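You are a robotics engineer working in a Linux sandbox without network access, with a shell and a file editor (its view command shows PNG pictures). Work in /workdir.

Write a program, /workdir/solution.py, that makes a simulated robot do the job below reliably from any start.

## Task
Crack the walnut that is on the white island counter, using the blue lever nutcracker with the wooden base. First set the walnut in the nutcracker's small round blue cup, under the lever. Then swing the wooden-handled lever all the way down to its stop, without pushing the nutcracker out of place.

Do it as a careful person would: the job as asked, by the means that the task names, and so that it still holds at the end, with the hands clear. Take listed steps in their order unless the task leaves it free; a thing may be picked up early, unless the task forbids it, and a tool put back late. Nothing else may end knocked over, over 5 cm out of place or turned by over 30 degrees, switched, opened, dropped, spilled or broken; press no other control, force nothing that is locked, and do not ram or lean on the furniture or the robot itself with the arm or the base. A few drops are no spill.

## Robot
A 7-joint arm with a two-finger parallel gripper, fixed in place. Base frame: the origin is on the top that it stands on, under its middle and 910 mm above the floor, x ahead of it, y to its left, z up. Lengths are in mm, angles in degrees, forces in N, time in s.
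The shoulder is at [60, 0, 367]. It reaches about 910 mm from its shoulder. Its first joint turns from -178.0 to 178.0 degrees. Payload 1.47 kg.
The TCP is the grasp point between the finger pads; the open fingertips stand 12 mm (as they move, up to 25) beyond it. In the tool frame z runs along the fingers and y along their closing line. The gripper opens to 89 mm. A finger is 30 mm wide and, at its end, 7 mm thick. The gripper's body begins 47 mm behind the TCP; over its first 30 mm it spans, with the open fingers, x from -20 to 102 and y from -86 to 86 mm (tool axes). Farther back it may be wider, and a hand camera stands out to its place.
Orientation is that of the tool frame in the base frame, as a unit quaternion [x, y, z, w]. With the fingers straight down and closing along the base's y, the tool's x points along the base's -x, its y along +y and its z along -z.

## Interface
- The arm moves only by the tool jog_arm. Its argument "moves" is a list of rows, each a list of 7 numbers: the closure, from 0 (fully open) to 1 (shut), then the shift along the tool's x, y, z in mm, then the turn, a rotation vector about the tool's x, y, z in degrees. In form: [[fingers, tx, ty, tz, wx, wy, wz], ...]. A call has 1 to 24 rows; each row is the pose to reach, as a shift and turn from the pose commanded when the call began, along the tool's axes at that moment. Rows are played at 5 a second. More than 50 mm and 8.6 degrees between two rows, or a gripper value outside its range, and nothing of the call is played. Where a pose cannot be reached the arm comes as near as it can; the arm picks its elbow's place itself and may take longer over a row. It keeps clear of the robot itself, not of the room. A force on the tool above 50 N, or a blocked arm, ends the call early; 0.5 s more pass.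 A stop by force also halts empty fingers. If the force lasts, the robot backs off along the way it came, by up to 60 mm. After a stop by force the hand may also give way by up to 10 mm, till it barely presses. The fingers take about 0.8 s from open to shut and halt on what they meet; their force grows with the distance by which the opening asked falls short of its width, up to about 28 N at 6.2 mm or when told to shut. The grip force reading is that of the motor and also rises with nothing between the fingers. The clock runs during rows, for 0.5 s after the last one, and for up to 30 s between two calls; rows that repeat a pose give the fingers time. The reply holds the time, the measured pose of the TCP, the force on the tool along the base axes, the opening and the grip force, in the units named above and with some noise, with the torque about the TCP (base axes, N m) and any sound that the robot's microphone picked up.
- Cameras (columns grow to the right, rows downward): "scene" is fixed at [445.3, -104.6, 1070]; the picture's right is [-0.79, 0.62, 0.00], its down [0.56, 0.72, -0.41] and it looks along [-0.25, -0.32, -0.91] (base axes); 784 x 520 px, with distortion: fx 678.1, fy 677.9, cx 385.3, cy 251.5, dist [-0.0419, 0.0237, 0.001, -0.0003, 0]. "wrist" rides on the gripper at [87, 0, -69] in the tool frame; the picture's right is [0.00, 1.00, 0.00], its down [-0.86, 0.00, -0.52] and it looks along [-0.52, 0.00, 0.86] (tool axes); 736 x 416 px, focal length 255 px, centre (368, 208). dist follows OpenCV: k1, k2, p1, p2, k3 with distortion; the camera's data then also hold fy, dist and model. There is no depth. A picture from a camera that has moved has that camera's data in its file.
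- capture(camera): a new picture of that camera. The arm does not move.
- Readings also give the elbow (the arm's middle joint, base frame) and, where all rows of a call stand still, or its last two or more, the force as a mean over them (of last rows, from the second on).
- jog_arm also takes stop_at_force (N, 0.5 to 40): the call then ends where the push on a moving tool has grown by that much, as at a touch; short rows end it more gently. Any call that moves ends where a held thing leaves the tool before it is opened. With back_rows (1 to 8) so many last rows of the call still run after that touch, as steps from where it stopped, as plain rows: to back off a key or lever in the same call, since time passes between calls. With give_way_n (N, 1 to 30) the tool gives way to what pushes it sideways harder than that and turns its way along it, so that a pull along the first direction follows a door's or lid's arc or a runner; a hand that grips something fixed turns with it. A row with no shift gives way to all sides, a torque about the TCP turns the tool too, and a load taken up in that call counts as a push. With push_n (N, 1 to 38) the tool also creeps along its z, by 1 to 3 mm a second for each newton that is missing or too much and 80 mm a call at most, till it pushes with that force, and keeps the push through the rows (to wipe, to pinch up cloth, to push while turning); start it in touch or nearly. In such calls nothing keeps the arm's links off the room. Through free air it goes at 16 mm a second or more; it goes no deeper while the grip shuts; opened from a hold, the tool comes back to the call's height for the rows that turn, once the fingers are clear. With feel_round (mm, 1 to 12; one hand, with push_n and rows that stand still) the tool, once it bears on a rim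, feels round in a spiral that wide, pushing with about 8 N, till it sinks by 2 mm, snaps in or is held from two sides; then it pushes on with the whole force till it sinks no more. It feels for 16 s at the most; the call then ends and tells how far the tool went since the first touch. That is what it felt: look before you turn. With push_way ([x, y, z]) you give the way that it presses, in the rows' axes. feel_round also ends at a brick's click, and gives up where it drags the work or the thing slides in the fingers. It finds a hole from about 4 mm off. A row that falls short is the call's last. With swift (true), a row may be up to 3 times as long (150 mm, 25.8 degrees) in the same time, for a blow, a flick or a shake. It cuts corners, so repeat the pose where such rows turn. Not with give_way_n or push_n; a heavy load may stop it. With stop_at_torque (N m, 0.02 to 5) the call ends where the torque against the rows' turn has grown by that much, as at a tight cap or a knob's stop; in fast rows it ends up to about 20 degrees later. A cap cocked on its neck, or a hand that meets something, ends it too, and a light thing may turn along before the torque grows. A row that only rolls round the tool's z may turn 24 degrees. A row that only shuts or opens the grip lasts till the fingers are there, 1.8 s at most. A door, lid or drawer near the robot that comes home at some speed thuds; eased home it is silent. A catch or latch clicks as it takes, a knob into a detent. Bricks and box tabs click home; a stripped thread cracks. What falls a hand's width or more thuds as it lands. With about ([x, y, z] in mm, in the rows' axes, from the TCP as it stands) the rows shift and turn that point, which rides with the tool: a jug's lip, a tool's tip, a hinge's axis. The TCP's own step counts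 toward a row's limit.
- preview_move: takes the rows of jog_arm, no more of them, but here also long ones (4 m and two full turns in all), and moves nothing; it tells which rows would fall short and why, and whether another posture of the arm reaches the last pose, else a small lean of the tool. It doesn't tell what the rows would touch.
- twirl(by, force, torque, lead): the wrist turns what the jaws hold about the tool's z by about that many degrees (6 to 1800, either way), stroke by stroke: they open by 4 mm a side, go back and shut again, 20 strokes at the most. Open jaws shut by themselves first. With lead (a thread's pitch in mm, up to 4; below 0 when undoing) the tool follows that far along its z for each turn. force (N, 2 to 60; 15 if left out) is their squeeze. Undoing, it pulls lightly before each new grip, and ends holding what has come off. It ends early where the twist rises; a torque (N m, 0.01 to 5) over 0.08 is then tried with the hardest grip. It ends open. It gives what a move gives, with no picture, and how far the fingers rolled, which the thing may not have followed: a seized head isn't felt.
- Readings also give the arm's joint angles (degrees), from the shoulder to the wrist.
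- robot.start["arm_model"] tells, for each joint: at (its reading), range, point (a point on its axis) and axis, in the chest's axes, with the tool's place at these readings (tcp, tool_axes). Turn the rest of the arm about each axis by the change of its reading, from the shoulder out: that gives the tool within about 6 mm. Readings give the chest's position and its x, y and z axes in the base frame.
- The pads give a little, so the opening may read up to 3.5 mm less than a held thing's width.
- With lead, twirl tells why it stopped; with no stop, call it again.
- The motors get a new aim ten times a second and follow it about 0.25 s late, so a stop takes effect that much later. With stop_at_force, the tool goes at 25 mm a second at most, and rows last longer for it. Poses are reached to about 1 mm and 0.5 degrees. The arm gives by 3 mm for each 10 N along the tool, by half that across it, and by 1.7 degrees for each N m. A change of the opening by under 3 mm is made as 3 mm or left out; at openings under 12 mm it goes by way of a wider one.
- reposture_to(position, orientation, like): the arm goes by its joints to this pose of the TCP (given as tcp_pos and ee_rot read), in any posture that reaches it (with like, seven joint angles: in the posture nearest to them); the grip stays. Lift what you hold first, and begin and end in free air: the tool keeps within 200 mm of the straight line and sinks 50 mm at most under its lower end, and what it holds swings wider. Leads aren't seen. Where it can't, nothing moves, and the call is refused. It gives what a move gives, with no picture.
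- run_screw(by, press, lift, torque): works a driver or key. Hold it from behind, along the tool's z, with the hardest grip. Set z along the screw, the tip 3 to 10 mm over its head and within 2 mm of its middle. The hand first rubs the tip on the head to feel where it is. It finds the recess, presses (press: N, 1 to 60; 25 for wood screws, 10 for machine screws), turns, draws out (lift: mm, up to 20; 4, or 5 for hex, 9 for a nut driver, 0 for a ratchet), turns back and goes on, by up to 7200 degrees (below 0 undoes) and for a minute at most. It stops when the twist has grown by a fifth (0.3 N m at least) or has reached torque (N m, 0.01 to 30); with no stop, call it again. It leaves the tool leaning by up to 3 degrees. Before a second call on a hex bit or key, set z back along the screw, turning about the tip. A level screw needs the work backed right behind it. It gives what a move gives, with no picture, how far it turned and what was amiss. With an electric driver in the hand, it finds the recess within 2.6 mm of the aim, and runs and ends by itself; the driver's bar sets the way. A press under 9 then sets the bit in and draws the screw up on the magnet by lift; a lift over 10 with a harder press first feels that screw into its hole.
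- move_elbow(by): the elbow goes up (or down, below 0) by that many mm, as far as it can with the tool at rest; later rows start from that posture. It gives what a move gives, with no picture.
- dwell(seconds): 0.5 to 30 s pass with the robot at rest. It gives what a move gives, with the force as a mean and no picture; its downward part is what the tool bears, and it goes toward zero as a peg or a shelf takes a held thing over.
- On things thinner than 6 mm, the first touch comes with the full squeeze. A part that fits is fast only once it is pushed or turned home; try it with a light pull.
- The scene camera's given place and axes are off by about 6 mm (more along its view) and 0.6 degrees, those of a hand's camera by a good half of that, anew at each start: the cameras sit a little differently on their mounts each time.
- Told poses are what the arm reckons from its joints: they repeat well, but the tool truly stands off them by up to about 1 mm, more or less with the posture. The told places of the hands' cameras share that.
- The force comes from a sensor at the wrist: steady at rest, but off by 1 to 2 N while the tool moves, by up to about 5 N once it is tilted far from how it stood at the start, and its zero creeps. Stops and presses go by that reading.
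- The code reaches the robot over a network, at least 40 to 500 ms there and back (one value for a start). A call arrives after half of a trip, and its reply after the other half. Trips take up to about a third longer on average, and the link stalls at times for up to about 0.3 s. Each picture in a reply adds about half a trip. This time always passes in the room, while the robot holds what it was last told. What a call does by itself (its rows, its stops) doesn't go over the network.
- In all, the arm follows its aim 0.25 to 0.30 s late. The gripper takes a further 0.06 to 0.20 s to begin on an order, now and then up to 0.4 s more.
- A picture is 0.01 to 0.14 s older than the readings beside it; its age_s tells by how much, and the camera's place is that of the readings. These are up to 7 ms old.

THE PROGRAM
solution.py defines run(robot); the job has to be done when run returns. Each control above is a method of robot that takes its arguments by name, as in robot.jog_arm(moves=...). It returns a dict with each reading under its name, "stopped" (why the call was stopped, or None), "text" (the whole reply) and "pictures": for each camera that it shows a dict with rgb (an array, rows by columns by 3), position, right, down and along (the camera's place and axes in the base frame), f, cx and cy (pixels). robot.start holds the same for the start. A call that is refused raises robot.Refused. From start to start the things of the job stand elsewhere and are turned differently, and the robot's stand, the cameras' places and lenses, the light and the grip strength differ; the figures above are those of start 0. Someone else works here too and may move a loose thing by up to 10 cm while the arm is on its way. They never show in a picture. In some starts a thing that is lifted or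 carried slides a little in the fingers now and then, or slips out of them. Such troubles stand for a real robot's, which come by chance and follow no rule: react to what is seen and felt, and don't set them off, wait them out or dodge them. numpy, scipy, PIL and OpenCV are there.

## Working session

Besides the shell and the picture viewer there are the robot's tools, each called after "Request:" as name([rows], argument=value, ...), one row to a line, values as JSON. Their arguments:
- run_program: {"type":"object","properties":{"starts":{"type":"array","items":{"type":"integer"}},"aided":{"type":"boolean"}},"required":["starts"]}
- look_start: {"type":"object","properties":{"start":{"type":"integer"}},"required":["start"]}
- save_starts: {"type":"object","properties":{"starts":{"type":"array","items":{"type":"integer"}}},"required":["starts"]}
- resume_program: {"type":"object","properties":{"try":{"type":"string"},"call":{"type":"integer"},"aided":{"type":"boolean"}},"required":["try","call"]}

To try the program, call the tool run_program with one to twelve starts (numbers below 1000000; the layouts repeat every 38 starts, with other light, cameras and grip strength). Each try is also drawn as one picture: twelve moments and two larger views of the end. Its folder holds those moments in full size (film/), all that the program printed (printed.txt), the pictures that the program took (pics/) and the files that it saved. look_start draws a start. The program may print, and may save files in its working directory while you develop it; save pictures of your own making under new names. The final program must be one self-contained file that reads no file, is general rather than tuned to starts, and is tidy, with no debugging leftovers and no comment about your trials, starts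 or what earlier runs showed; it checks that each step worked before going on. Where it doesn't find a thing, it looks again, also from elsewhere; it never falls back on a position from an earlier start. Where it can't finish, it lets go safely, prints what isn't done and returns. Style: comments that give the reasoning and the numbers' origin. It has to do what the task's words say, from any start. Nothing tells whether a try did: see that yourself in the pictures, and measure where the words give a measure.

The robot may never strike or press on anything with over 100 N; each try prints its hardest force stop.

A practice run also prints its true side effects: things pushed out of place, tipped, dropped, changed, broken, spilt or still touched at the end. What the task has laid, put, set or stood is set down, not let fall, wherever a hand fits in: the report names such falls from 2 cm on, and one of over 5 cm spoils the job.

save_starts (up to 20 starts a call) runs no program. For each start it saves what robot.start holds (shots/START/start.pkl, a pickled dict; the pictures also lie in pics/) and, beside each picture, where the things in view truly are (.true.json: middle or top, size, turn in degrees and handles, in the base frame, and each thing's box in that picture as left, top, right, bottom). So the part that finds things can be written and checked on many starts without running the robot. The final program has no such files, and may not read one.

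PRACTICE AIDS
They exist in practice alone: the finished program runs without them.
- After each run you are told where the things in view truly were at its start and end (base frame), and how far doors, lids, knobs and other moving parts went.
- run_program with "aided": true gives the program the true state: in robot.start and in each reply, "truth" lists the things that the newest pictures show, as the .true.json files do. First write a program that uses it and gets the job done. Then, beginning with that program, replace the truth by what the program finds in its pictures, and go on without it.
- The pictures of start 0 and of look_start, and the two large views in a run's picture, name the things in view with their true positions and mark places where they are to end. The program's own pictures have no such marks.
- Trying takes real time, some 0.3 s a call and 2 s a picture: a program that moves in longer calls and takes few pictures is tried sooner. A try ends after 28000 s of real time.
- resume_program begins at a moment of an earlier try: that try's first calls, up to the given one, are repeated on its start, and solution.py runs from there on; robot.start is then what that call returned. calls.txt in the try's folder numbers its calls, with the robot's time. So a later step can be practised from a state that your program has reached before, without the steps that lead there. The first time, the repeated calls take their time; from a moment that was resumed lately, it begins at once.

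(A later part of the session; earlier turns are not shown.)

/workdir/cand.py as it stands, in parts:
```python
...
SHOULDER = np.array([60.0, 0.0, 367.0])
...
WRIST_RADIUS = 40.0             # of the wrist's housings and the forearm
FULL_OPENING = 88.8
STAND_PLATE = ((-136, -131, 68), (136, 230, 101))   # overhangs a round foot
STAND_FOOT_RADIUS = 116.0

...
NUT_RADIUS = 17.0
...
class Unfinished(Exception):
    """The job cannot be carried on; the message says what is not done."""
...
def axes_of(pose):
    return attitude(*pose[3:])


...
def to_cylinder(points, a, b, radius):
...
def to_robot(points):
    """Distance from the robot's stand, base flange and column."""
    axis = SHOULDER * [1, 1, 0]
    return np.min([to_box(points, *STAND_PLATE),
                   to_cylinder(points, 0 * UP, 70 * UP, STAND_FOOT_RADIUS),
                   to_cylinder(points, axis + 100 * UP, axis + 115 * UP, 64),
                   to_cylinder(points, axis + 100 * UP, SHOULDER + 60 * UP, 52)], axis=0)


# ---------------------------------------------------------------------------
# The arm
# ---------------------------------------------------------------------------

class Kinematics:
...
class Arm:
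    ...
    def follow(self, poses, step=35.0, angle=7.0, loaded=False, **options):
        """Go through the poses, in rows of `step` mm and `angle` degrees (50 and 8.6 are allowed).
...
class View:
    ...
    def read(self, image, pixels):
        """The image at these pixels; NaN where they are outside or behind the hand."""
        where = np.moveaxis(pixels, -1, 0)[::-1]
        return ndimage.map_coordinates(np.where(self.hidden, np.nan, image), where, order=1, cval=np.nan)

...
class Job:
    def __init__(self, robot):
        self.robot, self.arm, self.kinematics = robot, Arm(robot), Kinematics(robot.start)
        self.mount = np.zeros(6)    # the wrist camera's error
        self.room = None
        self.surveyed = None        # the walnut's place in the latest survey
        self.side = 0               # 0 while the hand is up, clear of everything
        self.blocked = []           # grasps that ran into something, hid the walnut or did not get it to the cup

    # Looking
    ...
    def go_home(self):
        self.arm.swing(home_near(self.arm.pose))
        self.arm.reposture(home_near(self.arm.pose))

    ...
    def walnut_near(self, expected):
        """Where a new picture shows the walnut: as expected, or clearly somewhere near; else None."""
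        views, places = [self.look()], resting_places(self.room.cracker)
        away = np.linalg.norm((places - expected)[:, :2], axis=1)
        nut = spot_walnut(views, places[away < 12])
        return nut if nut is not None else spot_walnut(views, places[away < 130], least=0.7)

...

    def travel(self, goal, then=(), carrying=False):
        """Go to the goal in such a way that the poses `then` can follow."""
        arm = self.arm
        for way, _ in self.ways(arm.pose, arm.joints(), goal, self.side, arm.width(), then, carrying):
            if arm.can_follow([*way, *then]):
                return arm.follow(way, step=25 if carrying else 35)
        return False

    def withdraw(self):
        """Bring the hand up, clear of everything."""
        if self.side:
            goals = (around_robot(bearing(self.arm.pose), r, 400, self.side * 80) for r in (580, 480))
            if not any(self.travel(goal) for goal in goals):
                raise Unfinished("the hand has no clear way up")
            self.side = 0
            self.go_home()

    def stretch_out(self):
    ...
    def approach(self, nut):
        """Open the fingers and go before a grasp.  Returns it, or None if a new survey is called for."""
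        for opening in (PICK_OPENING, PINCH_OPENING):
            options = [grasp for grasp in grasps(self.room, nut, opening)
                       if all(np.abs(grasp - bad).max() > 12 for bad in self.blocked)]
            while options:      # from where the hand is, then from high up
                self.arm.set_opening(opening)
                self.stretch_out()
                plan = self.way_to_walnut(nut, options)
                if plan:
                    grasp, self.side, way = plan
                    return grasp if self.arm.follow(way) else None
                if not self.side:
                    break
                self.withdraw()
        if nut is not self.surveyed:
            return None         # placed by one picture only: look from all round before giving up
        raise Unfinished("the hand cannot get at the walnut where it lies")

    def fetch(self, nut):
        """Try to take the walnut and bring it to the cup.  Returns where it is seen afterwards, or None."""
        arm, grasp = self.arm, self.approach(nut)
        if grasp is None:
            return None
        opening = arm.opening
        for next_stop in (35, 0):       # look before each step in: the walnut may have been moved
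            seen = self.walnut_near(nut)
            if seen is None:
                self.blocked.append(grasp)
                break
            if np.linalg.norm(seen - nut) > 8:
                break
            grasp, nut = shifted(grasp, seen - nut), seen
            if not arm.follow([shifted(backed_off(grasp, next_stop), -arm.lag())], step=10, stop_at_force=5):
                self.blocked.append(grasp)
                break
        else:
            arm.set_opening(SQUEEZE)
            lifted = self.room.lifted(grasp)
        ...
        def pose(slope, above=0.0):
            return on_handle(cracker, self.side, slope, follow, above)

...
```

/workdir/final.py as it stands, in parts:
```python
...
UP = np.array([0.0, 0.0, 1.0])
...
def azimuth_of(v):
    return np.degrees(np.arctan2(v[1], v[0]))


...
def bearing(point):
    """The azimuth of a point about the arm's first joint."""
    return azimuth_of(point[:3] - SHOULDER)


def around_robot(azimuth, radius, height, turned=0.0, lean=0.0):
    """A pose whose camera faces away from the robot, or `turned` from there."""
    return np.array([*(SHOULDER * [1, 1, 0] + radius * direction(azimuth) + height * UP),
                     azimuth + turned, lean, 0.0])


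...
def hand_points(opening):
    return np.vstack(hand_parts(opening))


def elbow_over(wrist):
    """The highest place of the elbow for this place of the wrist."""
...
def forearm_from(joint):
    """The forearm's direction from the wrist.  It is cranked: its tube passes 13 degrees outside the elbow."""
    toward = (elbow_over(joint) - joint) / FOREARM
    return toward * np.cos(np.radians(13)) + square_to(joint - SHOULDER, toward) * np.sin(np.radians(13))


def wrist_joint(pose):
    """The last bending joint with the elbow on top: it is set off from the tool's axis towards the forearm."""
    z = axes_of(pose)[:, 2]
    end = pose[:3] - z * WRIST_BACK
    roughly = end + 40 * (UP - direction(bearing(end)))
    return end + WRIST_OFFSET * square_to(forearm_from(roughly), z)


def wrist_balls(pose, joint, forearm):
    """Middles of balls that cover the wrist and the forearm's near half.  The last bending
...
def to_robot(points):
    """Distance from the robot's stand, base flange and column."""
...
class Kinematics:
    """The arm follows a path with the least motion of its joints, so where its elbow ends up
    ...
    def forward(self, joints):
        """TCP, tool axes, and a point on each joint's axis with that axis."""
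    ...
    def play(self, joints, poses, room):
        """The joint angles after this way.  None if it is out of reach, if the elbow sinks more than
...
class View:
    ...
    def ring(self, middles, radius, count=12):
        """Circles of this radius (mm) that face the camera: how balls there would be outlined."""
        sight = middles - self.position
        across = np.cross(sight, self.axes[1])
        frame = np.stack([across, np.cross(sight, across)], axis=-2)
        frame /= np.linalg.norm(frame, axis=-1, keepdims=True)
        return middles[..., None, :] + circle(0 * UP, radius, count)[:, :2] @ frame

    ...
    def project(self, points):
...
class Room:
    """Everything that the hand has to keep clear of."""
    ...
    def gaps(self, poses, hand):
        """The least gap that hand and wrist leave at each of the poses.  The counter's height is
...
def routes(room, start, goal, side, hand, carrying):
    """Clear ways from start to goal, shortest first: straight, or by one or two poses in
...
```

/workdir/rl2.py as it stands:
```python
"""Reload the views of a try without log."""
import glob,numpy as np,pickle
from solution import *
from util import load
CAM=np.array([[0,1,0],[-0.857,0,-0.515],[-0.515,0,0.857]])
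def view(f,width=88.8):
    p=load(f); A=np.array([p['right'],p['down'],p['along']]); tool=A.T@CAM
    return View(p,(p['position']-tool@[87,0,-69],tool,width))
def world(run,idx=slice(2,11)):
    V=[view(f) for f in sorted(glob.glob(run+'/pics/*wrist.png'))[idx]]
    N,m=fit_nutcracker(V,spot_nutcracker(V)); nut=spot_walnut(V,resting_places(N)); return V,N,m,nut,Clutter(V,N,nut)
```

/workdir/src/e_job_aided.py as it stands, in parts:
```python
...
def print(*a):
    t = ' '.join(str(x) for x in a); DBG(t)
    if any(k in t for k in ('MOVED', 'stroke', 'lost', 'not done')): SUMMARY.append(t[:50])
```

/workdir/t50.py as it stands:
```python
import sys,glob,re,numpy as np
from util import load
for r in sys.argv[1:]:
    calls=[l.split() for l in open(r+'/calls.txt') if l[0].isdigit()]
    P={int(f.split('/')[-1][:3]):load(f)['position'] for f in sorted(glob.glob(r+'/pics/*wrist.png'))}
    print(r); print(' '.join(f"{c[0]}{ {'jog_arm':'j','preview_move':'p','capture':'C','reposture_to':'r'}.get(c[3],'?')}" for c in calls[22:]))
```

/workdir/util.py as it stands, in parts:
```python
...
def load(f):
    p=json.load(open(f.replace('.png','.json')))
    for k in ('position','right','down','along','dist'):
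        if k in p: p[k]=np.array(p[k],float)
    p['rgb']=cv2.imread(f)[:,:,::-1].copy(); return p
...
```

Request:
run_program(starts=[500,501,502,503,504,505,506,507,508,509,510,511])

```text
start 500: the program ran to its end; ended at 150 s after 76 calls; force stops 0; side effects: none; picture: runs/053_start500/film.png
truly, at the start (base frame, mm): walnut middle [155.0, -276.0, 15.0], turned 43.0 degrees; nutcracker anvil top [481.0, -438.0, 32.0], turned -135.0 degrees; nutcracker lever middle [442.0, -399.0, 204.0], turned to -0.0 degrees (shut 0.0, open 55.0)
truly, at the end (base frame, mm): nutcracker anvil top [481.0, -438.0, 32.0], turned -135.0 degrees; nutcracker lever middle [442.0, -399.0, 204.0], turned to -0.0 degrees (shut 0.0, open 55.0); nutcracker middle [433.0, -391.0, 51.0], turned -135.0 degrees; batter jug middle [554.0, -224.0, 63.0], turned -105.0 degrees
truly, parts that move: nutcracker lever turns from 0 (shut) to 55 (open) degrees: -0 at the start, -0 to 55 on the way, -0 at the end; citrus press lever turns from 0 (shut) to 55 (open) degrees: -0 at the start, -0 to -0 on the way, -0 at the end; cookie mold drawer slides from 0 (shut) to 316 (open) mm: 0 at the start, 0 to 0 on the way, 0 at the end; napkin drawer slides from 0 (shut) to 316 (open) mm: 0 at the start, 0 to 0 on the way, 0 at the end; waffle iron switch turns from 0 (shut) to 44 (open) degrees: -0 at the start, -0 to -0 on the way, -0 at the end; waffle iron lid turns from 0 (shut) to 102 (open) degrees: -0 at the start, -0 to -0 on the way, -0 at the end
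The walnut is cracked: the lever has been down to its stop.

start 501: the program ran to its end; ended at 151 s after 76 calls; force stops 0; side effects: none; picture: runs/053_start501/film.png
truly, at the start (base frame, mm): walnut middle [163.0, -277.0, 15.0], turned -18.0 degrees; nutcracker anvil top [445.0, -403.0, 32.0], turned -135.0 degrees; nutcracker lever middle [406.0, -364.0, 204.0], turned to -0.0 degrees (shut 0.0, open 55.0); batter jug middle [518.0, -188.0, 63.0], turned -105.0 degrees
truly, at the end (base frame, mm): nutcracker anvil top [445.0, -403.0, 32.0], turned -135.0 degrees; nutcracker lever middle [406.0, -364.0, 204.0], turned to -0.0 degrees (shut 0.0, open 55.0); nutcracker middle [398.0, -355.0, 51.0], turned -135.0 degrees; batter jug middle [518.0, -188.0, 63.0], turned -105.0 degrees
truly, parts that move: nutcracker lever turns from 0 (shut) to 55 (open) degrees: -0 at the start, -0 to 55 on the way, -0 at the end; waffle iron lid turns from 0 (shut) to 102 (open) degrees: -0 at the start, -0 to -0 on the way, -0 at the end; citrus press lever turns from 0 (shut) to 55 (open) degrees: -0 at the start, -0 to -0 on the way, -0 at the end; cookie mold drawer slides from 0 (shut) to 316 (open) mm: 0 at the start, 0 to 0 on the way, 0 at the end; napkin drawer slides from 0 (shut) to 316 (open) mm: 0 at the start, 0 to 0 on the way, 0 at the end; waffle iron switch turns from 0 (shut) to 44 (open) degrees: -0 at the start, -0 to -0 on the way, -0 at the end
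The walnut is cracked: the lever has been down to its stop.

start 502: the program ran to its end; ended at 153 s after 76 calls; force stops 0; side effects: none; picture: runs/053_start502/film.png
truly, at the start (base frame, mm): walnut middle [143.0, -298.0, 15.0], turned -54.0 degrees; nutcracker anvil top [446.0, -403.0, 32.0], turned -135.0 degrees; nutcracker lever middle [406.0, -364.0, 204.0], turned to -0.0 degrees (shut 0.0, open 55.0); batter jug middle [518.0, -188.0, 63.0], turned -105.0 degrees
truly, at the end (base frame, mm): nutcracker anvil top [446.0, -403.0, 32.0], turned -135.0 degrees; nutcracker lever middle [406.0, -364.0, 204.0], turned to -0.0 degrees (shut 0.0, open 55.0); nutcracker middle [398.0, -355.0, 51.0], turned -135.0 degrees; batter jug middle [518.0, -188.0, 63.0], turned -105.0 degrees
truly, parts that move: nutcracker lever turns from 0 (shut) to 55 (open) degrees: -0 at the start, -0 to 55 on the way, -0 at the end; waffle iron lid turns from 0 (shut) to 102 (open) degrees: -0 at the start, -0 to -0 on the way, -0 at the end; citrus press lever turns from 0 (shut) to 55 (open) degrees: -0 at the start, -0 to -0 on the way, -0 at the end; cookie mold drawer slides from 0 (shut) to 316 (open) mm: 0 at the start, 0 to 0 on the way, 0 at the end; napkin drawer slides from 0 (shut) to 316 (open) mm: 0 at the start, 0 to 0 on the way, 0 at the end; waffle iron switch turns from 0 (shut) to 44 (open) degrees: -0 at the start, -0 to -0 on the way, -0 at the end
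The walnut is cracked: the lever has been down to its stop.

start 503: the program ran to its end; ended at 152 s after 76 calls; force stops 0; side effects: none; picture: runs/053_start503/film.png
truly, at the start (base frame, mm): walnut middle [240.0, -293.0, 15.0], turned -163.0 degrees; nutcracker anvil top [481.0, -438.0, 32.0], turned -135.0 degrees; nutcracker lever middle [442.0, -399.0, 204.0], turned to -0.0 degrees (shut 0.0, open 55.0)
truly, at the end (base frame, mm): nutcracker anvil top [481.0, -438.0, 32.0], turned -135.0 degrees; nutcracker lever middle [442.0, -399.0, 204.0], turned to -0.0 degrees (shut 0.0, open 55.0); nutcracker middle [433.0, -391.0, 51.0], turned -135.0 degrees; batter jug middle [554.0, -224.0, 63.0], turned -105.0 degrees
truly, parts that move: nutcracker lever turns from 0 (shut) to 55 (open) degrees: -0 at the start, -0 to 55 on the way, -0 at the end; citrus press lever turns from 0 (shut) to 55 (open) degrees: -0 at the start, -0 to -0 on the way, -0 at the end; napkin drawer slides from 0 (shut) to 316 (open) mm: 0 at the start, 0 to 0 on the way, 0 at the end; cookie mold drawer slides from 0 (shut) to 316 (open) mm: 0 at the start, 0 to 0 on the way, 0 at the end; waffle iron switch turns from 0 (shut) to 44 (open) degrees: -0 at the start, -0 to -0 on the way, -0 at the end; waffle iron lid turns from 0 (shut) to 102 (open) degrees: -0 at the start, -0 to -0 on the way, -0 at the end
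The walnut is cracked: the lever has been down to its stop.

start 504: the program ran to its end; ended at 208 s after 90 calls; force stops 0; side effects: none; picture: runs/053_start504/film.png
truly, at the start (base frame, mm): walnut middle [175.0, -4.0, 15.0], turned -100.0 degrees; nutcracker anvil top [446.0, -403.0, 32.0], turned -135.0 degrees; nutcracker lever middle [406.0, -364.0, 204.0], turned to -0.0 degrees (shut 0.0, open 55.0); batter jug middle [518.0, -188.0, 63.0], turned -105.0 degrees
truly, at the end (base frame, mm): nutcracker anvil top [446.0, -403.0, 32.0], turned -135.0 degrees; nutcracker lever middle [406.0, -364.0, 204.0], turned to -0.0 degrees (shut 0.0, open 55.0); nutcracker middle [398.0, -355.0, 51.0], turned -135.0 degrees; batter jug middle [518.0, -188.0, 63.0], turned -105.0 degrees
truly, parts that move: nutcracker lever turns from 0 (shut) to 55 (open) degrees: -0 at the start, -0 to 55 on the way, -0 at the end; waffle iron lid turns from 0 (shut) to 102 (open) degrees: -0 at the start, -0 to -0 on the way, -0 at the end; citrus press lever turns from 0 (shut) to 55 (open) degrees: -0 at the start, -0 to -0 on the way, -0 at the end; cookie mold drawer slides from 0 (shut) to 316 (open) mm: 0 at the start, 0 to 0 on the way, 0 at the end; napkin drawer slides from 0 (shut) to 316 (open) mm: 0 at the start, 0 to 0 on the way, 0 at the end; waffle iron switch turns from 0 (shut) to 44 (open) degrees: -0 at the start, -0 to -0 on the way, -0 at the end
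The walnut is cracked: the lever has been down to its stop.

start 505: the program ran to its end; ended at 180 s after 84 calls; force stops 0; side effects: none; picture: runs/053_start505/film.png
truly, at the start (base frame, mm): walnut middle [228.0, -69.0, 15.0], turned -117.0 degrees; nutcracker anvil top [446.0, -403.0, 32.0], turned -135.0 degrees; nutcracker lever middle [406.0, -364.0, 204.0], turned to -0.0 degrees (shut 0.0, open 55.0); nutcracker middle [398.0, -355.0, 51.0], turned -135.0 degrees; batter jug middle [518.0, -188.0, 63.0], turned -105.0 degrees
truly, at the end (base frame, mm): nutcracker anvil top [446.0, -403.0, 32.0], turned -135.0 degrees; nutcracker lever middle [406.0, -364.0, 204.0], turned to -0.0 degrees (shut 0.0, open 55.0); nutcracker middle [398.0, -355.0, 51.0], turned -135.0 degrees; batter jug middle [518.0, -188.0, 63.0], turned -105.0 degrees
truly, parts that move: nutcracker lever turns from 0 (shut) to 55 (open) degrees: -0 at the start, -0 to 55 on the way, -0 at the end; waffle iron lid turns from 0 (shut) to 102 (open) degrees: -0 at the start, -0 to -0 on the way, -0 at the end; citrus press lever turns from 0 (shut) to 55 (open) degrees: -0 at the start, -0 to -0 on the way, -0 at the end; napkin drawer slides from 0 (shut) to 316 (open) mm: 0 at the start, 0 to 0 on the way, 0 at the end; cookie mold drawer slides from 0 (shut) to 316 (open) mm: 0 at the start, 0 to 0 on the way, 0 at the end; waffle iron switch turns from 0 (shut) to 44 (open) degrees: -0 at the start, -0 to -0 on the way, -0 at the end
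The walnut is cracked: the lever has been down to its stop.

start 506: the program ran to its end; ended at 159 s after 77 calls; force stops 0; side effects: none; picture: runs/053_start506/film.png
truly, at the start (base frame, mm): walnut middle [168.0, -10.0, 15.0], turned -34.0 degrees; nutcracker anvil top [446.0, -403.0, 32.0], turned -135.0 degrees; nutcracker lever middle [406.0, -364.0, 204.0], turned to -0.0 degrees (shut 0.0, open 55.0); batter jug middle [518.0, -188.0, 63.0], turned -105.0 degrees; canister lid middle [636.0, 212.0, 202.0], turned -45.0 degrees
truly, at the end (base frame, mm): nutcracker anvil top [446.0, -403.0, 32.0], turned -135.0 degrees; nutcracker lever middle [406.0, -364.0, 204.0], turned to -0.0 degrees (shut 0.0, open 55.0); nutcracker middle [398.0, -355.0, 51.0], turned -135.0 degrees; batter jug middle [518.0, -188.0, 63.0], turned -105.0 degrees
truly, parts that move: nutcracker lever turns from 0 (shut) to 55 (open) degrees: -0 at the start, -0 to 55 on the way, -0 at the end; waffle iron lid turns from 0 (shut) to 102 (open) degrees: -0 at the start, -0 to -0 on the way, -0 at the end; citrus press lever turns from 0 (shut) to 55 (open) degrees: -0 at the start, -0 to -0 on the way, -0 at the end; napkin drawer slides from 0 (shut) to 316 (open) mm: 0 at the start, 0 to 0 on the way, 0 at the end; cookie mold drawer slides from 0 (shut) to 316 (open) mm: 0 at the start, 0 to 0 on the way, 0 at the end; waffle iron switch turns from 0 (shut) to 44 (open) degrees: -0 at the start, -0 to -0 on the way, -0 at the end
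The walnut is cracked: the lever has been down to its stop.

start 507: the program ran to its end; ended at 165 s after 76 calls; force stops 0; side effects: none; picture: runs/053_start507/film.png
truly, at the start (base frame, mm): walnut middle [337.0, -171.0, 15.0], turned 178.0 degrees; nutcracker anvil top [481.0, -438.0, 32.0], turned -135.0 degrees; nutcracker lever middle [442.0, -399.0, 204.0], turned to -0.0 degrees (shut 0.0, open 55.0)
truly, at the end (base frame, mm): nutcracker anvil top [481.0, -438.0, 32.0], turned -135.0 degrees; nutcracker lever middle [442.0, -399.0, 204.0], turned to -0.0 degrees (shut 0.0, open 55.0); nutcracker middle [433.0, -391.0, 51.0], turned -135.0 degrees; batter jug middle [554.0, -224.0, 63.0], turned -105.0 degrees
truly, parts that move: nutcracker lever turns from 0 (shut) to 55 (open) degrees: -0 at the start, -0 to 55 on the way, -0 at the end; citrus press lever turns from 0 (shut) to 55 (open) degrees: -0 at the start, -0 to -0 on the way, -0 at the end; napkin drawer slides from 0 (shut) to 316 (open) mm: 0 at the start, 0 to 0 on the way, 0 at the end; cookie mold drawer slides from 0 (shut) to 316 (open) mm: 0 at the start, 0 to 0 on the way, 0 at the end; waffle iron switch turns from 0 (shut) to 44 (open) degrees: -0 at the start, -0 to -0 on the way, -0 at the end; waffle iron lid turns from 0 (shut) to 102 (open) degrees: -0 at the start, -0 to -0 on the way, -0 at the end
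The walnut is cracked: the lever has been down to its stop.

start 508: the program ran to its end; ended at 153 s after 76 calls; force stops 0; side effects: none; picture: runs/053_start508/film.png
truly, at the start (base frame, mm): walnut middle [86.0, -158.0, 15.0], turned 41.0 degrees; nutcracker anvil top [30.0, -600.0, 32.0], turned -180.0 degrees; nutcracker lever middle [30.0, -544.0, 204.0], turned to -0.0 degrees (shut 0.0, open 55.0); batter jug middle [233.0, -500.0, 63.0], turned -150.0 degrees; nutcracker middle [30.0, -532.0, 51.0], turned -180.0 degrees
truly, at the end (base frame, mm): nutcracker anvil top [30.0, -600.0, 32.0], turned -180.0 degrees; nutcracker lever middle [30.0, -544.0, 204.0], turned to -0.0 degrees (shut 0.0, open 55.0); nutcracker middle [30.0, -533.0, 51.0], turned -180.0 degrees; batter jug middle [233.0, -500.0, 63.0], turned -150.0 degrees
truly, parts that move: nutcracker lever turns from 0 (shut) to 55 (open) degrees: -0 at the start, -0 to 55 on the way, -0 at the end; citrus press lever turns from 0 (shut) to 55 (open) degrees: -0 at the start, -0 to -0 on the way, -0 at the end; cookie mold drawer slides from 0 (shut) to 316 (open) mm: 0 at the start, 0 to 0 on the way, 0 at the end; napkin drawer slides from 0 (shut) to 316 (open) mm: 0 at the start, 0 to 0 on the way, 0 at the end; ramekin drawer slides from 0 (shut) to 316 (open) mm: 0 at the start, 0 to 0 on the way, 0 at the end; waffle iron switch turns from 0 (shut) to 44 (open) degrees: -0 at the start, -0 to -0 on the way, -0 at the end; waffle iron lid turns from 0 (shut) to 102 (open) degrees: -0 at the start, -0 to -0 on the way, -0 at the end
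The walnut is cracked: the lever has been down to its stop.

start 509: the program ran to its end; ended at 199 s after 110 calls; force stops 0; side effects: none; picture: runs/053_start509/film.png
truly, at the start (base frame, mm): walnut middle [236.0, -377.0, 15.0], turned 66.0 degrees; nutcracker anvil top [446.0, -403.0, 32.0], turned -135.0 degrees; nutcracker lever middle [406.0, -364.0, 204.0], turned to -0.0 degrees (shut 0.0, open 55.0)
truly, at the end (base frame, mm): nutcracker anvil top [446.0, -403.0, 32.0], turned -135.0 degrees; nutcracker lever middle [406.0, -364.0, 204.0], turned to -0.0 degrees (shut 0.0, open 55.0); nutcracker middle [398.0, -355.0, 51.0], turned -135.0 degrees; batter jug middle [518.0, -188.0, 63.0], turned -105.0 degrees
truly, parts that move: nutcracker lever turns from 0 (shut) to 55 (open) degrees: -0 at the start, -0 to 55 on the way, -0 at the end; waffle iron lid turns from 0 (shut) to 102 (open) degrees: -0 at the start, -0 to -0 on the way, -0 at the end; citrus press lever turns from 0 (shut) to 55 (open) degrees: -0 at the start, -0 to -0 on the way, -0 at the end; napkin drawer slides from 0 (shut) to 316 (open) mm: 0 at the start, 0 to 0 on the way, 0 at the end; cookie mold drawer slides from 0 (shut) to 316 (open) mm: 0 at the start, 0 to 0 on the way, 0 at the end; waffle iron switch turns from 0 (shut) to 44 (open) degrees: -0 at the start, -0 to -0 on the way, -0 at the end
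The walnut is cracked: the lever has been down to its stop.

start 510: the program ran to its end; ended at 226 s after 93 calls; force stops 0; side effects: nutcracker lever was not taken as far as it goes; picture: runs/053_start510/film.png
truly, at the start (base frame, mm): walnut middle [160.0, -21.0, 15.0], turned -79.0 degrees; nutcracker anvil top [446.0, -403.0, 32.0], turned -135.0 degrees; nutcracker lever middle [406.0, -364.0, 204.0], turned to -0.0 degrees (shut 0.0, open 55.0)
truly, at the end (base frame, mm): walnut middle [110.0, -97.0, 15.0], turned -80.0 degrees; nutcracker anvil top [446.0, -403.0, 32.0], turned -135.0 degrees; nutcracker lever middle [406.0, -363.0, 204.0], turned to -0.0 degrees (shut 0.0, open 55.0); small tumbler middle [233.0, 50.0, 45.0], turned -45.0 degrees; nutcracker middle [398.0, -355.0, 51.0], turned -135.0 degrees; orange half middle [343.0, 81.0, 18.0], turned -45.0 degrees; cookie mold drawer middle [54.0, 27.0, -145.0], slid to 0.0 (shut 0.0, open 316.0); napkin drawer middle [401.0, -320.0, -145.0], slid to 0.0 (shut 0.0, open 316.0); batter jug middle [518.0, -188.0, 63.0], turned -105.0 degrees; orange half middle [297.0, 156.0, 18.0], turned -45.0 degrees
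truly, parts that move: nutcracker lever turns from 0 (shut) to 55 (open) degrees: -0 at the start, -0 to -0 on the way, -0 at the end; waffle iron lid turns from 0 (shut) to 102 (open) degrees: -0 at the start, -0 to -0 on the way, -0 at the end; citrus press lever turns from 0 (shut) to 55 (open) degrees: -0 at the start, -0 to -0 on the way, -0 at the end; napkin drawer slides from 0 (shut) to 316 (open) mm: 0 at the start, 0 to 0 on the way, 0 at the end; cookie mold drawer slides from 0 (shut) to 316 (open) mm: 0 at the start, 0 to 0 on the way, 0 at the end; ramekin drawer slides from 0 (shut) to 316 (open) mm: 0 at the start, 0 to 0 on the way, 0 at the end; waffle iron switch turns from 0 (shut) to 44 (open) degrees: -0 at the start, -0 to -0 on the way, -0 at the end
Not done, the walnut is not cracked: the hand has no clear way up.
The hand stays where it is: the hand has no clear way up.

start 511: the program ran to its end; ended at 159 s after 76 calls; force stops 0; side effects: none; picture: runs/053_start511/film.png
truly, at the start (base frame, mm): walnut middle [258.0, -125.0, 15.0], turned -164.0 degrees; nutcracker anvil top [445.0, -403.0, 32.0], turned -135.0 degrees; nutcracker lever middle [406.0, -364.0, 204.0], turned to -0.0 degrees (shut 0.0, open 55.0)
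truly, at the end (base frame, mm): nutcracker anvil top [446.0, -403.0, 32.0], turned -135.0 degrees; nutcracker lever middle [406.0, -364.0, 204.0], turned to -0.0 degrees (shut 0.0, open 55.0); nutcracker middle [398.0, -355.0, 51.0], turned -135.0 degrees; batter jug middle [518.0, -188.0, 63.0], turned -105.0 degrees
truly, parts that move: nutcracker lever turns from 0 (shut) to 55 (open) degrees: -0 at the start, -0 to 55 on the way, -0 at the end; waffle iron lid turns from 0 (shut) to 102 (open) degrees: -0 at the start, -0 to -0 on the way, -0 at the end; citrus press lever turns from 0 (shut) to 55 (open) degrees: -0 at the start, -0 to -0 on the way, -0 at the end; napkin drawer slides from 0 (shut) to 316 (open) mm: 0 at the start, 0 to 0 on the way, 0 at the end; cookie mold drawer slides from 0 (shut) to 316 (open) mm: 0 at the start, 0 to 0 on the way, 0 at the end; waffle iron switch turns from 0 (shut) to 44 (open) degrees: -0 at the start, -0 to -0 on the way, -0 at the end
The walnut is cracked: the lever has been down to its stop.
```

```bash
cd /workdir && export OMP_NUM_THREADS=1 && python3 t50.py runs/053_start510 runs/053_start509 runs/053_start504; sed -n 23,93p runs/053_start510/calls.txt | awk '{printf "%s:%s:%s ",$1,$2,substr($4,1,1)}'; echo; python3 - <<'E'
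from rl2 import *
for f in sorted(glob.glob('runs/053_start510/pics/*wrist.png'))[10:]:
    v=view(f); p,A,_=v.hand; print(f[-13:],p.round(),round(azimuth_of(A[:,0])),round(np.degrees(np.arcsin(A[2,0]))))
E
```

```text
runs/053_start510
23r 24j 25j 26p 27p 28p 29j 30j 31C 32j 33C 34j 35C 36j 37p 38j 39C 40j 41C 42j 43C 44j 45p 46j 47j 48C 49j 50C 51j 52C 53j 54p 55j 56j 57j 58r 59j 60j 61p 62j 63j 64C 65j 66C 67j 68C 69j 70p 71j 72C 73j 74C 75j 76C 77j 78p 79j 80C 81j 82C 83j 84C 85j 86p 87j 88C 89j 90C 91j 92C 93j
runs/053_start509
23r 24j 25j 26p 27j 28C 29j 30C 31j 32C 33p 34j 35j 36r 37j 38r 39r 40C 41r 42C 43r 44C 45r 46C 47r 48C 49r 50C 51r 52C 53r 54C 55r 56C 57r 58j 59j 60p 61j 62j 63C 64j 65C 66j 67j 68j 69p 70j 71C 72j 73j 74C 75j 76j 77j 78j 79j 80j 81C 82j 83p 84j 85j 86C 87j 88j 89j 90j 91j 92j 93j 94j 95j 96j 97j 98j 99j 100j 101j 102j 103j 104j 105C 106p 107j 108j 109j 110r
runs/053_start504
23r 24j 25j 26p 27j 28j 29C 30j 31C 32j 33j 34j 35j 36j 37j 38j 39C 40j 41p 42j 43C 44j 45C 46j 47j 48j 49p 50j 51C 52j 53j 54C 55j 56j 57j 58j 59j 60j 61C 62j 63p 64j 65j 66C 67j 68j 69j 70j 71j 72j 73j 74j 75j 76j 77j 78j 79j 80j 81j 82j 83j 84j 85C 86p 87j 88j 89j 90r
23:31.2:r 24:37.9:j 25:39.6:j 26:46.4:p 27:46.9:p 28:50.9:p 29:56.4:j 30:61.5:j 31:61.7:c 32:65.1:j 33:65.3:c 34:67.0:j 35:67.2:c 36:71.2:j 37:73.9:p 38:79.2:j 39:79.4:c 40:83.0:j 41:83.2:c 42:84.8:j 43:85.0:c 44:89.2:j 45:96.1:p 46:101.7:j 47:103.0:j 48:103.2:c 49:106.7:j 50:106.9:c 51:108.7:j 52:108.9:c 53:112.9:j 54:128.5:p 55:134.0:j 56:135.3:j 57:138.1:j 58:139.6:r 59:141.1:j 60:142.8:j 61:146.2:p 62:151.8:j 63:155.2:j 64:155.4:c 65:159.0:j 66:159.2:c 67:160.9:j 68:161.1:c 69:165.5:j 70:171.8:p 71:174.1:j 72:174.3:c 73:177.9:j 74:178.1:c 75:179.8:j 76:180.0:c 77:184.1:j 78:193.8:p 79:198.7:j 80:198.9:c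 81:202.2:j 82:202.4:c 83:204.2:j 84:204.3:c 85:208.6:j 86:211.8:p 87:216.3:j 88:216.5:c 89:220.1:j 90:220.3:c 91:222.1:j 92:222.2:c 93:226.1:j 
026_wrist.png [  10. -276.  399.] 100 10
040_wrist.png [227. -92.  77.] 133 60
042_wrist.png [190. -52.  45.] 133 60
045_wrist.png [229. -94.  78.] 133 60
051_wrist.png [ 172. -183.   68.] 123 65
053_wrist.png [ 137. -135.   42.] 123 65
056_wrist.png [ 171. -186.   69.] 123 65
063_wrist.png [ 211. -130.   69.] 163 65
065_wrist.png [ 156. -110.   42.] 163 65
068_wrist.png [ 212. -128.   69.] 163 65
084_wrist.png [ 210. -134.   69.] 159 65
086_wrist.png [ 154. -114.   41.] 159 65
089_wrist.png [ 209. -135.   69.] 159 65
094_wrist.png [ 216. -110.   69.] 174 65
096_wrist.png [ 156. -102.   42.] 174 65
098_wrist.png [ 216. -109.   69.] 174 65
104_wrist.png [ 155. -191.   69.] 113 65
106_wrist.png [ 130. -143.   41.] 113 65
108_wrist.png [ 155. -198.   69.] 113 65
113_wrist.png [ 175. -184.   69.] 127 65
115_wrist.png [ 139. -135.   42.] 127 65
117_wrist.png [ 175. -181.   69.] 127 65
```

View /workdir/runs/053_start510/film.png

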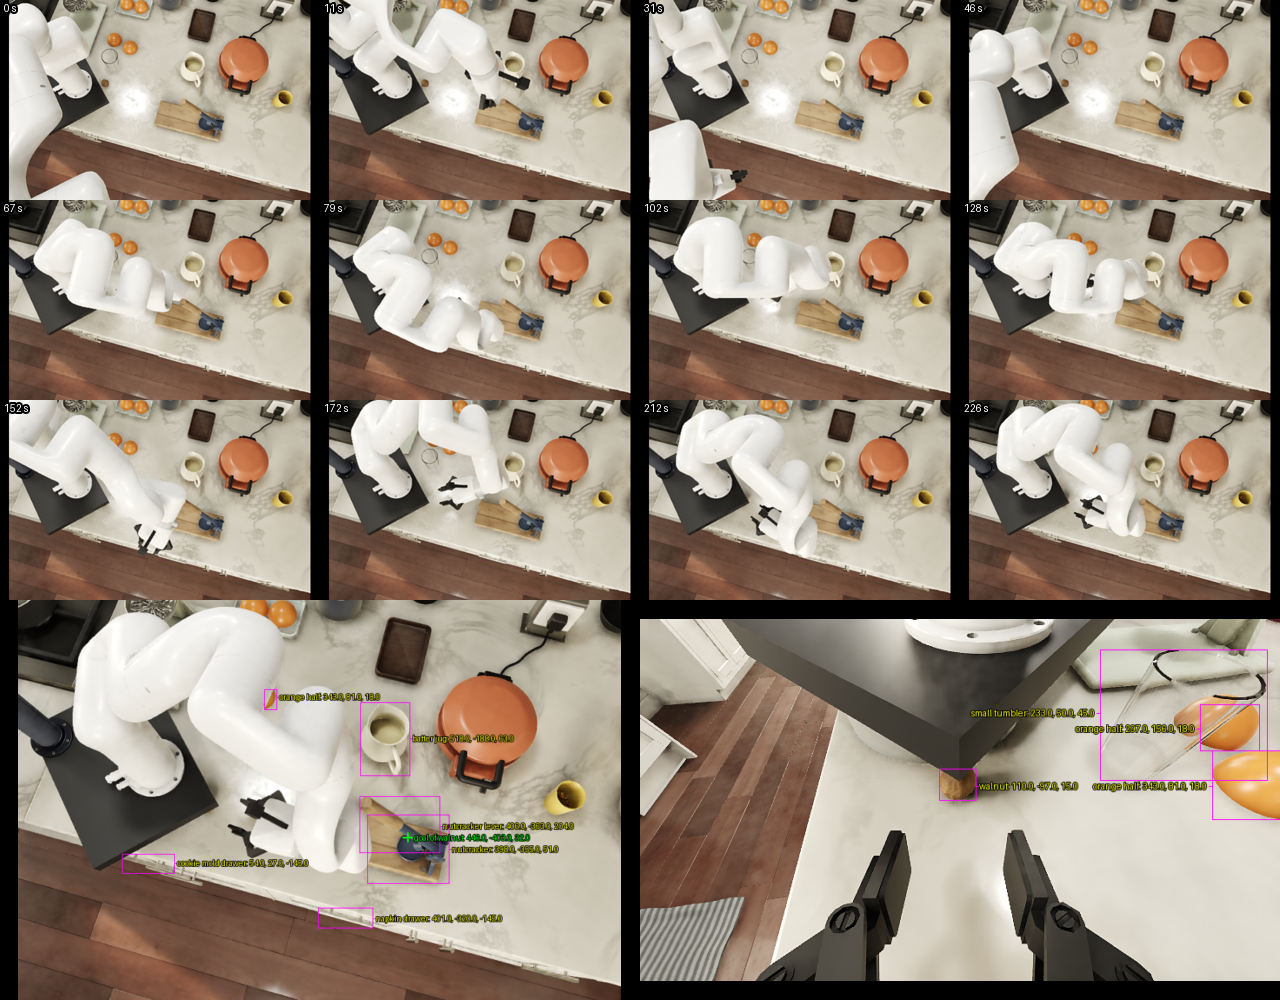

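```bash
cd /workdir && export OMP_NUM_THREADS=1 && python3 - <<'E'
from rl2 import *
nut=np.array([110,-97,15.]); T=[]
for n in (51,53,63,65,84,86,94,96,104,106,113,115):
    v=view(f'runs/053_start510/pics/{n:03d}_wrist.png',52); im=v.picture['rgb'][...,::-1].copy()
    c=v.project(nut); cv2.polylines(im,[v.project(v.ring(nut,17,24)).astype(np.int32)],True,(0,0,255))
    t=cv2.getRectSubPix(im,(200,200),tuple(map(float,c))); cv2.putText(t,str(n),(3,16),0,.55,(0,255,255),2); T.append(t)
    print(n,[round(to_robot(np.linspace(v.position,nut+h*UP,40)[:-3]).min(),1) for h in (0,15)])
cv2.imwrite('/tmp/a.png',np.vstack([np.hstack(T[:6]),np.hstack(T[6:])]))
E
cat > solution.py <<'E'
def run(robot):
    print({k: robot.start[k] for k in ("tcp_pos", "ee_rot", "joint angles", "elbow")})
E
```

```text
51 [np.float64(2.0), np.float64(-3.3)]
53 [np.float64(-6.6), np.float64(-8.8)]
63 [np.float64(12.0), np.float64(5.1)]
65 [np.float64(1.5), np.float64(-2.0)]
84 [np.float64(11.5), np.float64(4.9)]
86 [np.float64(1.5), np.float64(-1.7)]
94 [np.float64(13.3), np.float64(6.0)]
96 [np.float64(1.8), np.float64(-2.1)]
104 [np.float64(4.0), np.float64(-0.7)]
106 [np.float64(-3.4), np.float64(-7.0)]
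113 [np.float64(2.0), np.float64(-3.2)]
115 [np.float64(-5.8), np.float64(-8.1)]
```

View /tmp/a.png

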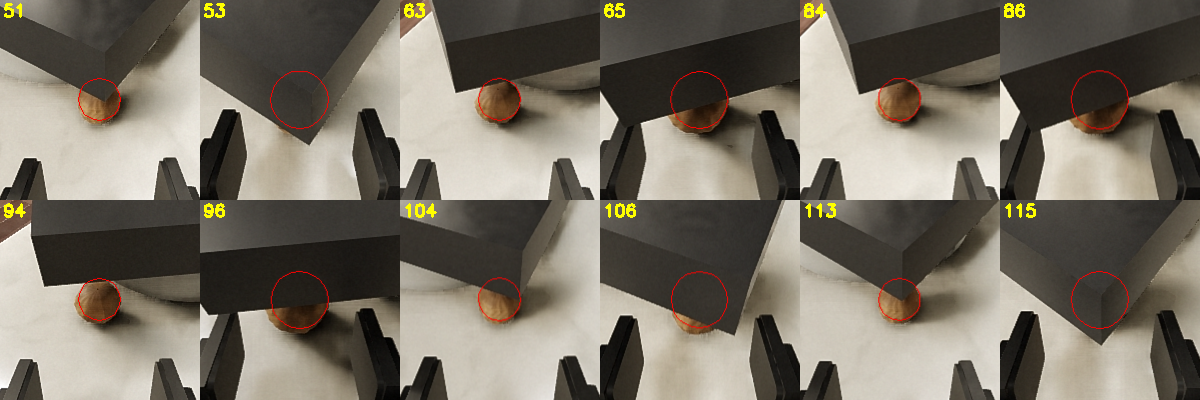

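Request:
resume_program(try="runs/053_start510", call=93)

```text
start 510: the program ran to its end; ended at 226 s after 0 calls; force stops 0; side effects: nutcracker lever was not taken as far as it goes; picture: runs/054_start510/film.png
truly, at the start (base frame, mm): walnut middle [160.0, -21.0, 15.0], turned -79.0 degrees; nutcracker anvil top [446.0, -403.0, 32.0], turned -135.0 degrees; nutcracker lever middle [406.0, -364.0, 204.0], turned to -0.0 degrees (shut 0.0, open 55.0)
truly, at the end (base frame, mm): walnut middle [110.0, -97.0, 15.0], turned -80.0 degrees; nutcracker anvil top [446.0, -403.0, 32.0], turned -135.0 degrees; nutcracker lever middle [406.0, -363.0, 204.0], turned to -0.0 degrees (shut 0.0, open 55.0); small tumbler middle [233.0, 50.0, 45.0], turned -45.0 degrees; nutcracker middle [398.0, -355.0, 51.0], turned -135.0 degrees; orange half middle [343.0, 81.0, 18.0], turned -45.0 degrees; cookie mold drawer middle [54.0, 27.0, -145.0], slid to 0.0 (shut 0.0, open 316.0); napkin drawer middle [401.0, -320.0, -145.0], slid to 0.0 (shut 0.0, open 316.0); batter jug middle [518.0, -188.0, 63.0], turned -105.0 degrees; orange half middle [297.0, 156.0, 18.0], turned -45.0 degrees
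truly, parts that move: nutcracker lever turns from 0 (shut) to 55 (open) degrees: -0 at the start, -0 to -0 on the way, -0 at the end; waffle iron lid turns from 0 (shut) to 102 (open) degrees: -0 at the start, -0 to -0 on the way, -0 at the end; napkin drawer slides from 0 (shut) to 316 (open) mm: 0 at the start, 0 to 0 on the way, 0 at the end; cookie mold drawer slides from 0 (shut) to 316 (open) mm: 0 at the start, 0 to 0 on the way, 0 at the end; ramekin drawer slides from 0 (shut) to 316 (open) mm: 0 at the start, 0 to 0 on the way, 0 at the end; waffle iron switch turns from 0 (shut) to 44 (open) degrees: -0 at the start, -0 to -0 on the way, -0 at the end
{'tcp_pos': [174.2, -180.2, 70.2], 'ee_rot': [0.375, 0.756, 0.238, -0.481], 'joint angles': [-27.0, 46.5, -26.6, 121.7, 13.8, 83.0, 163.6], 'elbow': [267.0, -132.0, 535.0]}
```

```bash
cd /workdir && cp cand.py solution.py && md5sum solution.py
```

```text
79deed4a1d414b805f048a5c72103649  solution.py
```

```bash
cd /workdir && export OMP_NUM_THREADS=1 && cat > t55.py <<'E'
import pickle,warnings; warnings.simplefilter('ignore')
from rl2 import *
K=Kinematics(pickle.load(open('shots/0/start.pkl','rb')))
V,N,m,nut,C=world('runs/053_start510'); R=Room(N,C)
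q=[-27.0, 46.5, -26.6, 121.7, 13.8, 83.0, 163.6]; p=np.array([174.2,-180.2,70.2,-233,65,0])
print(K.forward(np.array(q))[0], R.gaps([p],hand_points(44)), R.wrist_gaps([wrist_balls(p,wrist_joint(p),forearm_from(wrist_joint(p)))]), elbow_over(K.forward(np.array(q))[2][5]), K.forward(np.array(q))[2][3])
class Free:
    def wrist_gaps(s,b): s.g=R.wrist_gaps(b); return np.full(len(b),99.)
for r in (580,480):
    goal=around_robot(bearing(p),r,400,-80); print(goal.round(),R.gaps([goal],hand_points(44)))
    ws=list(itertools.islice(routes(R,p,goal,-1,hand_points(44)[::2],False),20)); print(len(ws))
    for w in ws[:20]:
        F=Free(); e=K.play(q,[p,*w],F); print([x.round().tolist() for x in w[:-1]], None if e is None else (e.round(),F.g[0].round(),F.g.min().round()))
E
python3 t55.py
```

```text
[ 174.54859245 -179.66241178   70.1778457 ] [15.35446594] [30.35446594] [ 205.02586146 -186.46475198  548.66561529] [ 267.55029358 -131.92850272  534.74911123]
[ 370. -490.  400. -138.    0.    0.] [127.90154791]
0
[ 317. -405.  400. -138.    0.    0.] [109.83880662]
0
```

```bash
cd /workdir && cp cand.py final_v4.py && python3 - <<'E'
s=open('cand.py').read()
def rep(a,b,n=1):
    global s
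    assert s.count(a)==n,(a,s.count(a))
    s=s.replace(a,b)
rep('''FULL_OPENING = 88.8
''','''FULL_OPENING = 88.8
CAMERA = np.array([87.0, 0.0, -69.0])               # in the tool frame
''')
rep('''                   to_cylinder(points, axis + 100 * UP, SHOULDER + 60 * UP, 52)], axis=0)
''','''                   to_cylinder(points, axis + 100 * UP, SHOULDER + 60 * UP, 52)], axis=0)


def stand_hides(nut, pose):
    """Whether the stand's overhang covers a good part of the walnut from the wrist camera at this pose."""
    return to_robot(np.linspace(pose[:3] + axes_of(pose) @ CAMERA, nut, 40)).min() < NUT_RADIUS / 2
''')
rep('''        self.side = 0               # 0 while the hand is up, clear of everything
''','''        self.side = 0               # 0 while the hand is up, clear of everything
        self.trail = []             # the routes that it has taken since
''')
rep('''    def travel(self, goal, then=(), carrying=False):
''','''    def take(self, way, step=35):
        start = self.arm.pose
        arrived = self.arm.follow(way, step=step)
        self.trail = [*self.trail, [start, *way]] if arrived else []
        return arrived

    def travel(self, goal, then=(), carrying=False):
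''')
rep("return arm.follow(way, step=25 if carrying else 35)","return self.take(way, step=25 if carrying else 35)")
rep("return grasp if self.arm.follow(way) else None","return grasp if self.take(way) else None")
rep('''        """Bring the hand up, clear of everything."""
        if self.side:
            goals = (around_robot(bearing(self.arm.pose), r, 400, self.side * 80) for r in (580, 480))
            if not any(self.travel(goal) for goal in goals):
                raise Unfinished("the hand has no clear way up")
            self.side = 0
            self.go_home()
''','''        """Bring the hand up, clear of everything.  Until a route leads there, it goes back the way it came."""
        while self.side:
            goals = (around_robot(bearing(self.arm.pose), r, 400, self.side * 80) for r in (580, 480))
            if any(self.travel(goal) for goal in goals):
                self.side, self.trail = 0, []
                self.go_home()
            elif not (self.trail and self.arm.follow(self.trail.pop()[::-1], step=20)):
                self.trail = []
                raise Unfinished("the hand has no clear way up")
''')
rep('''            seen = self.walnut_near(nut)
            if seen is None:
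''','''            seen = self.walnut_near(nut)
            if seen is None and stand_hides(nut, arm.pose):
                seen = nut              # the touch and the fingers' opening will tell
            if seen is None:
''')
open('cand.py','w').write(s)
E
awk 'length>120' cand.py; cat > look_tail.txt <<'E'


_hides = stand_hides


def stand_hides(nut, pose):
    print("hidden?", _hides(nut, pose))
    return _hides(nut, pose)
E
cat cand.py wrap_tail.txt look_tail.txt > solution.py; python3 -c "import solution"
```

```text
(no output)
```

Request:
resume_program(try="runs/053_start510", call=58)

```text
start 510: the program ran to its end; ended at 556 s after 192 calls; force stops 0; side effects: none; picture: runs/055_start510/film.png
truly, at the start (base frame, mm): walnut middle [160.0, -21.0, 15.0], turned -79.0 degrees; nutcracker anvil top [446.0, -403.0, 32.0], turned -135.0 degrees; nutcracker lever middle [406.0, -364.0, 204.0], turned to -0.0 degrees (shut 0.0, open 55.0)
truly, at the end (base frame, mm): nutcracker anvil top [446.0, -403.0, 32.0], turned -135.0 degrees; nutcracker lever middle [406.0, -364.0, 204.0], turned to -0.0 degrees (shut 0.0, open 55.0); nutcracker middle [398.0, -355.0, 51.0], turned -135.0 degrees; batter jug middle [518.0, -188.0, 63.0], turned -105.0 degrees
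truly, parts that move: nutcracker lever turns from 0 (shut) to 55 (open) degrees: -0 at the start, -0 to 55 on the way, -0 at the end; waffle iron lid turns from 0 (shut) to 102 (open) degrees: -0 at the start, -0 to -0 on the way, -0 at the end; napkin drawer slides from 0 (shut) to 316 (open) mm: 0 at the start, 0 to 0 on the way, 0 at the end; cookie mold drawer slides from 0 (shut) to 316 (open) mm: 0 at the start, 0 to 0 on the way, 0 at the end; ramekin drawer slides from 0 (shut) to 316 (open) mm: 0 at the start, 0 to 0 on the way, 0 at the end; waffle iron switch turns from 0 (shut) to 44 (open) degrees: -0 at the start, -0 to -0 on the way, -0 at the end; citrus press lever turns from 0 (shut) to 55 (open) degrees: -0 at the start, -0 to -0 on the way, -0 at the end
survey [ 446.2 -402.6  134.9] [110.4 -96.9  15. ]
approach [110.4 -96.9  15. ] 52.0 (array([ 121., -101.,   28., -203.,   65.,    0.]), array([8.6])) [-28.  40.  -4. 127.  -7.  78. 175.]
hidden? True
206.3 stopped in row 5: the held thing left the tool; the commanded pose is now the measured one [202.8, -145.4, 59.9] [0.3, -0.8, -0.5]
survey [ 445.9 -402.9  134.9] [ 168.7 -120.7   15. ]
approach [ 168.7 -120.7   15. ] 52.0 (array([ 177., -119.,   30., -168.,   55.,    0.]), array([23.])) [-14.  29.   4. 135. -21.  71. 176.]
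295.9 stopped in row 5: the held thing left the tool; the commanded pose is now the measured one [277.8, -180.4, 64.9] [0.2, -0.2, -0.7]
survey [ 446.  -402.9  134.9] [ 233.1 -132.    15. ]
approach [ 233.1 -132.    15. ] 52.0 (array([ 230., -140.,   30.,   68.,   55.,    0.]), array([20.7])) [-106.   33.   25.  134.   15.   65. -159.]
378.3 stopped in row 5: the held thing left the tool; the commanded pose is now the measured one [245.7, -217.7, 64.4] [0.4, -0.5, -0.5]
survey [ 446.  -402.6  134.9] [ 223.7 -186.2   15. ]
approach [ 223.7 -186.2   15. ] 52.0 (array([ 229., -179.,   30., -129.,   55.,    0.]), array([23.])) [-15.  26.  17. 144. -49.  68. 175.]
The walnut is cracked: the lever has been down to its stop.
elbow farthest behind (np.float64(124.30772301027801), [2.0, 110.0, 637.0], 162.1)
```

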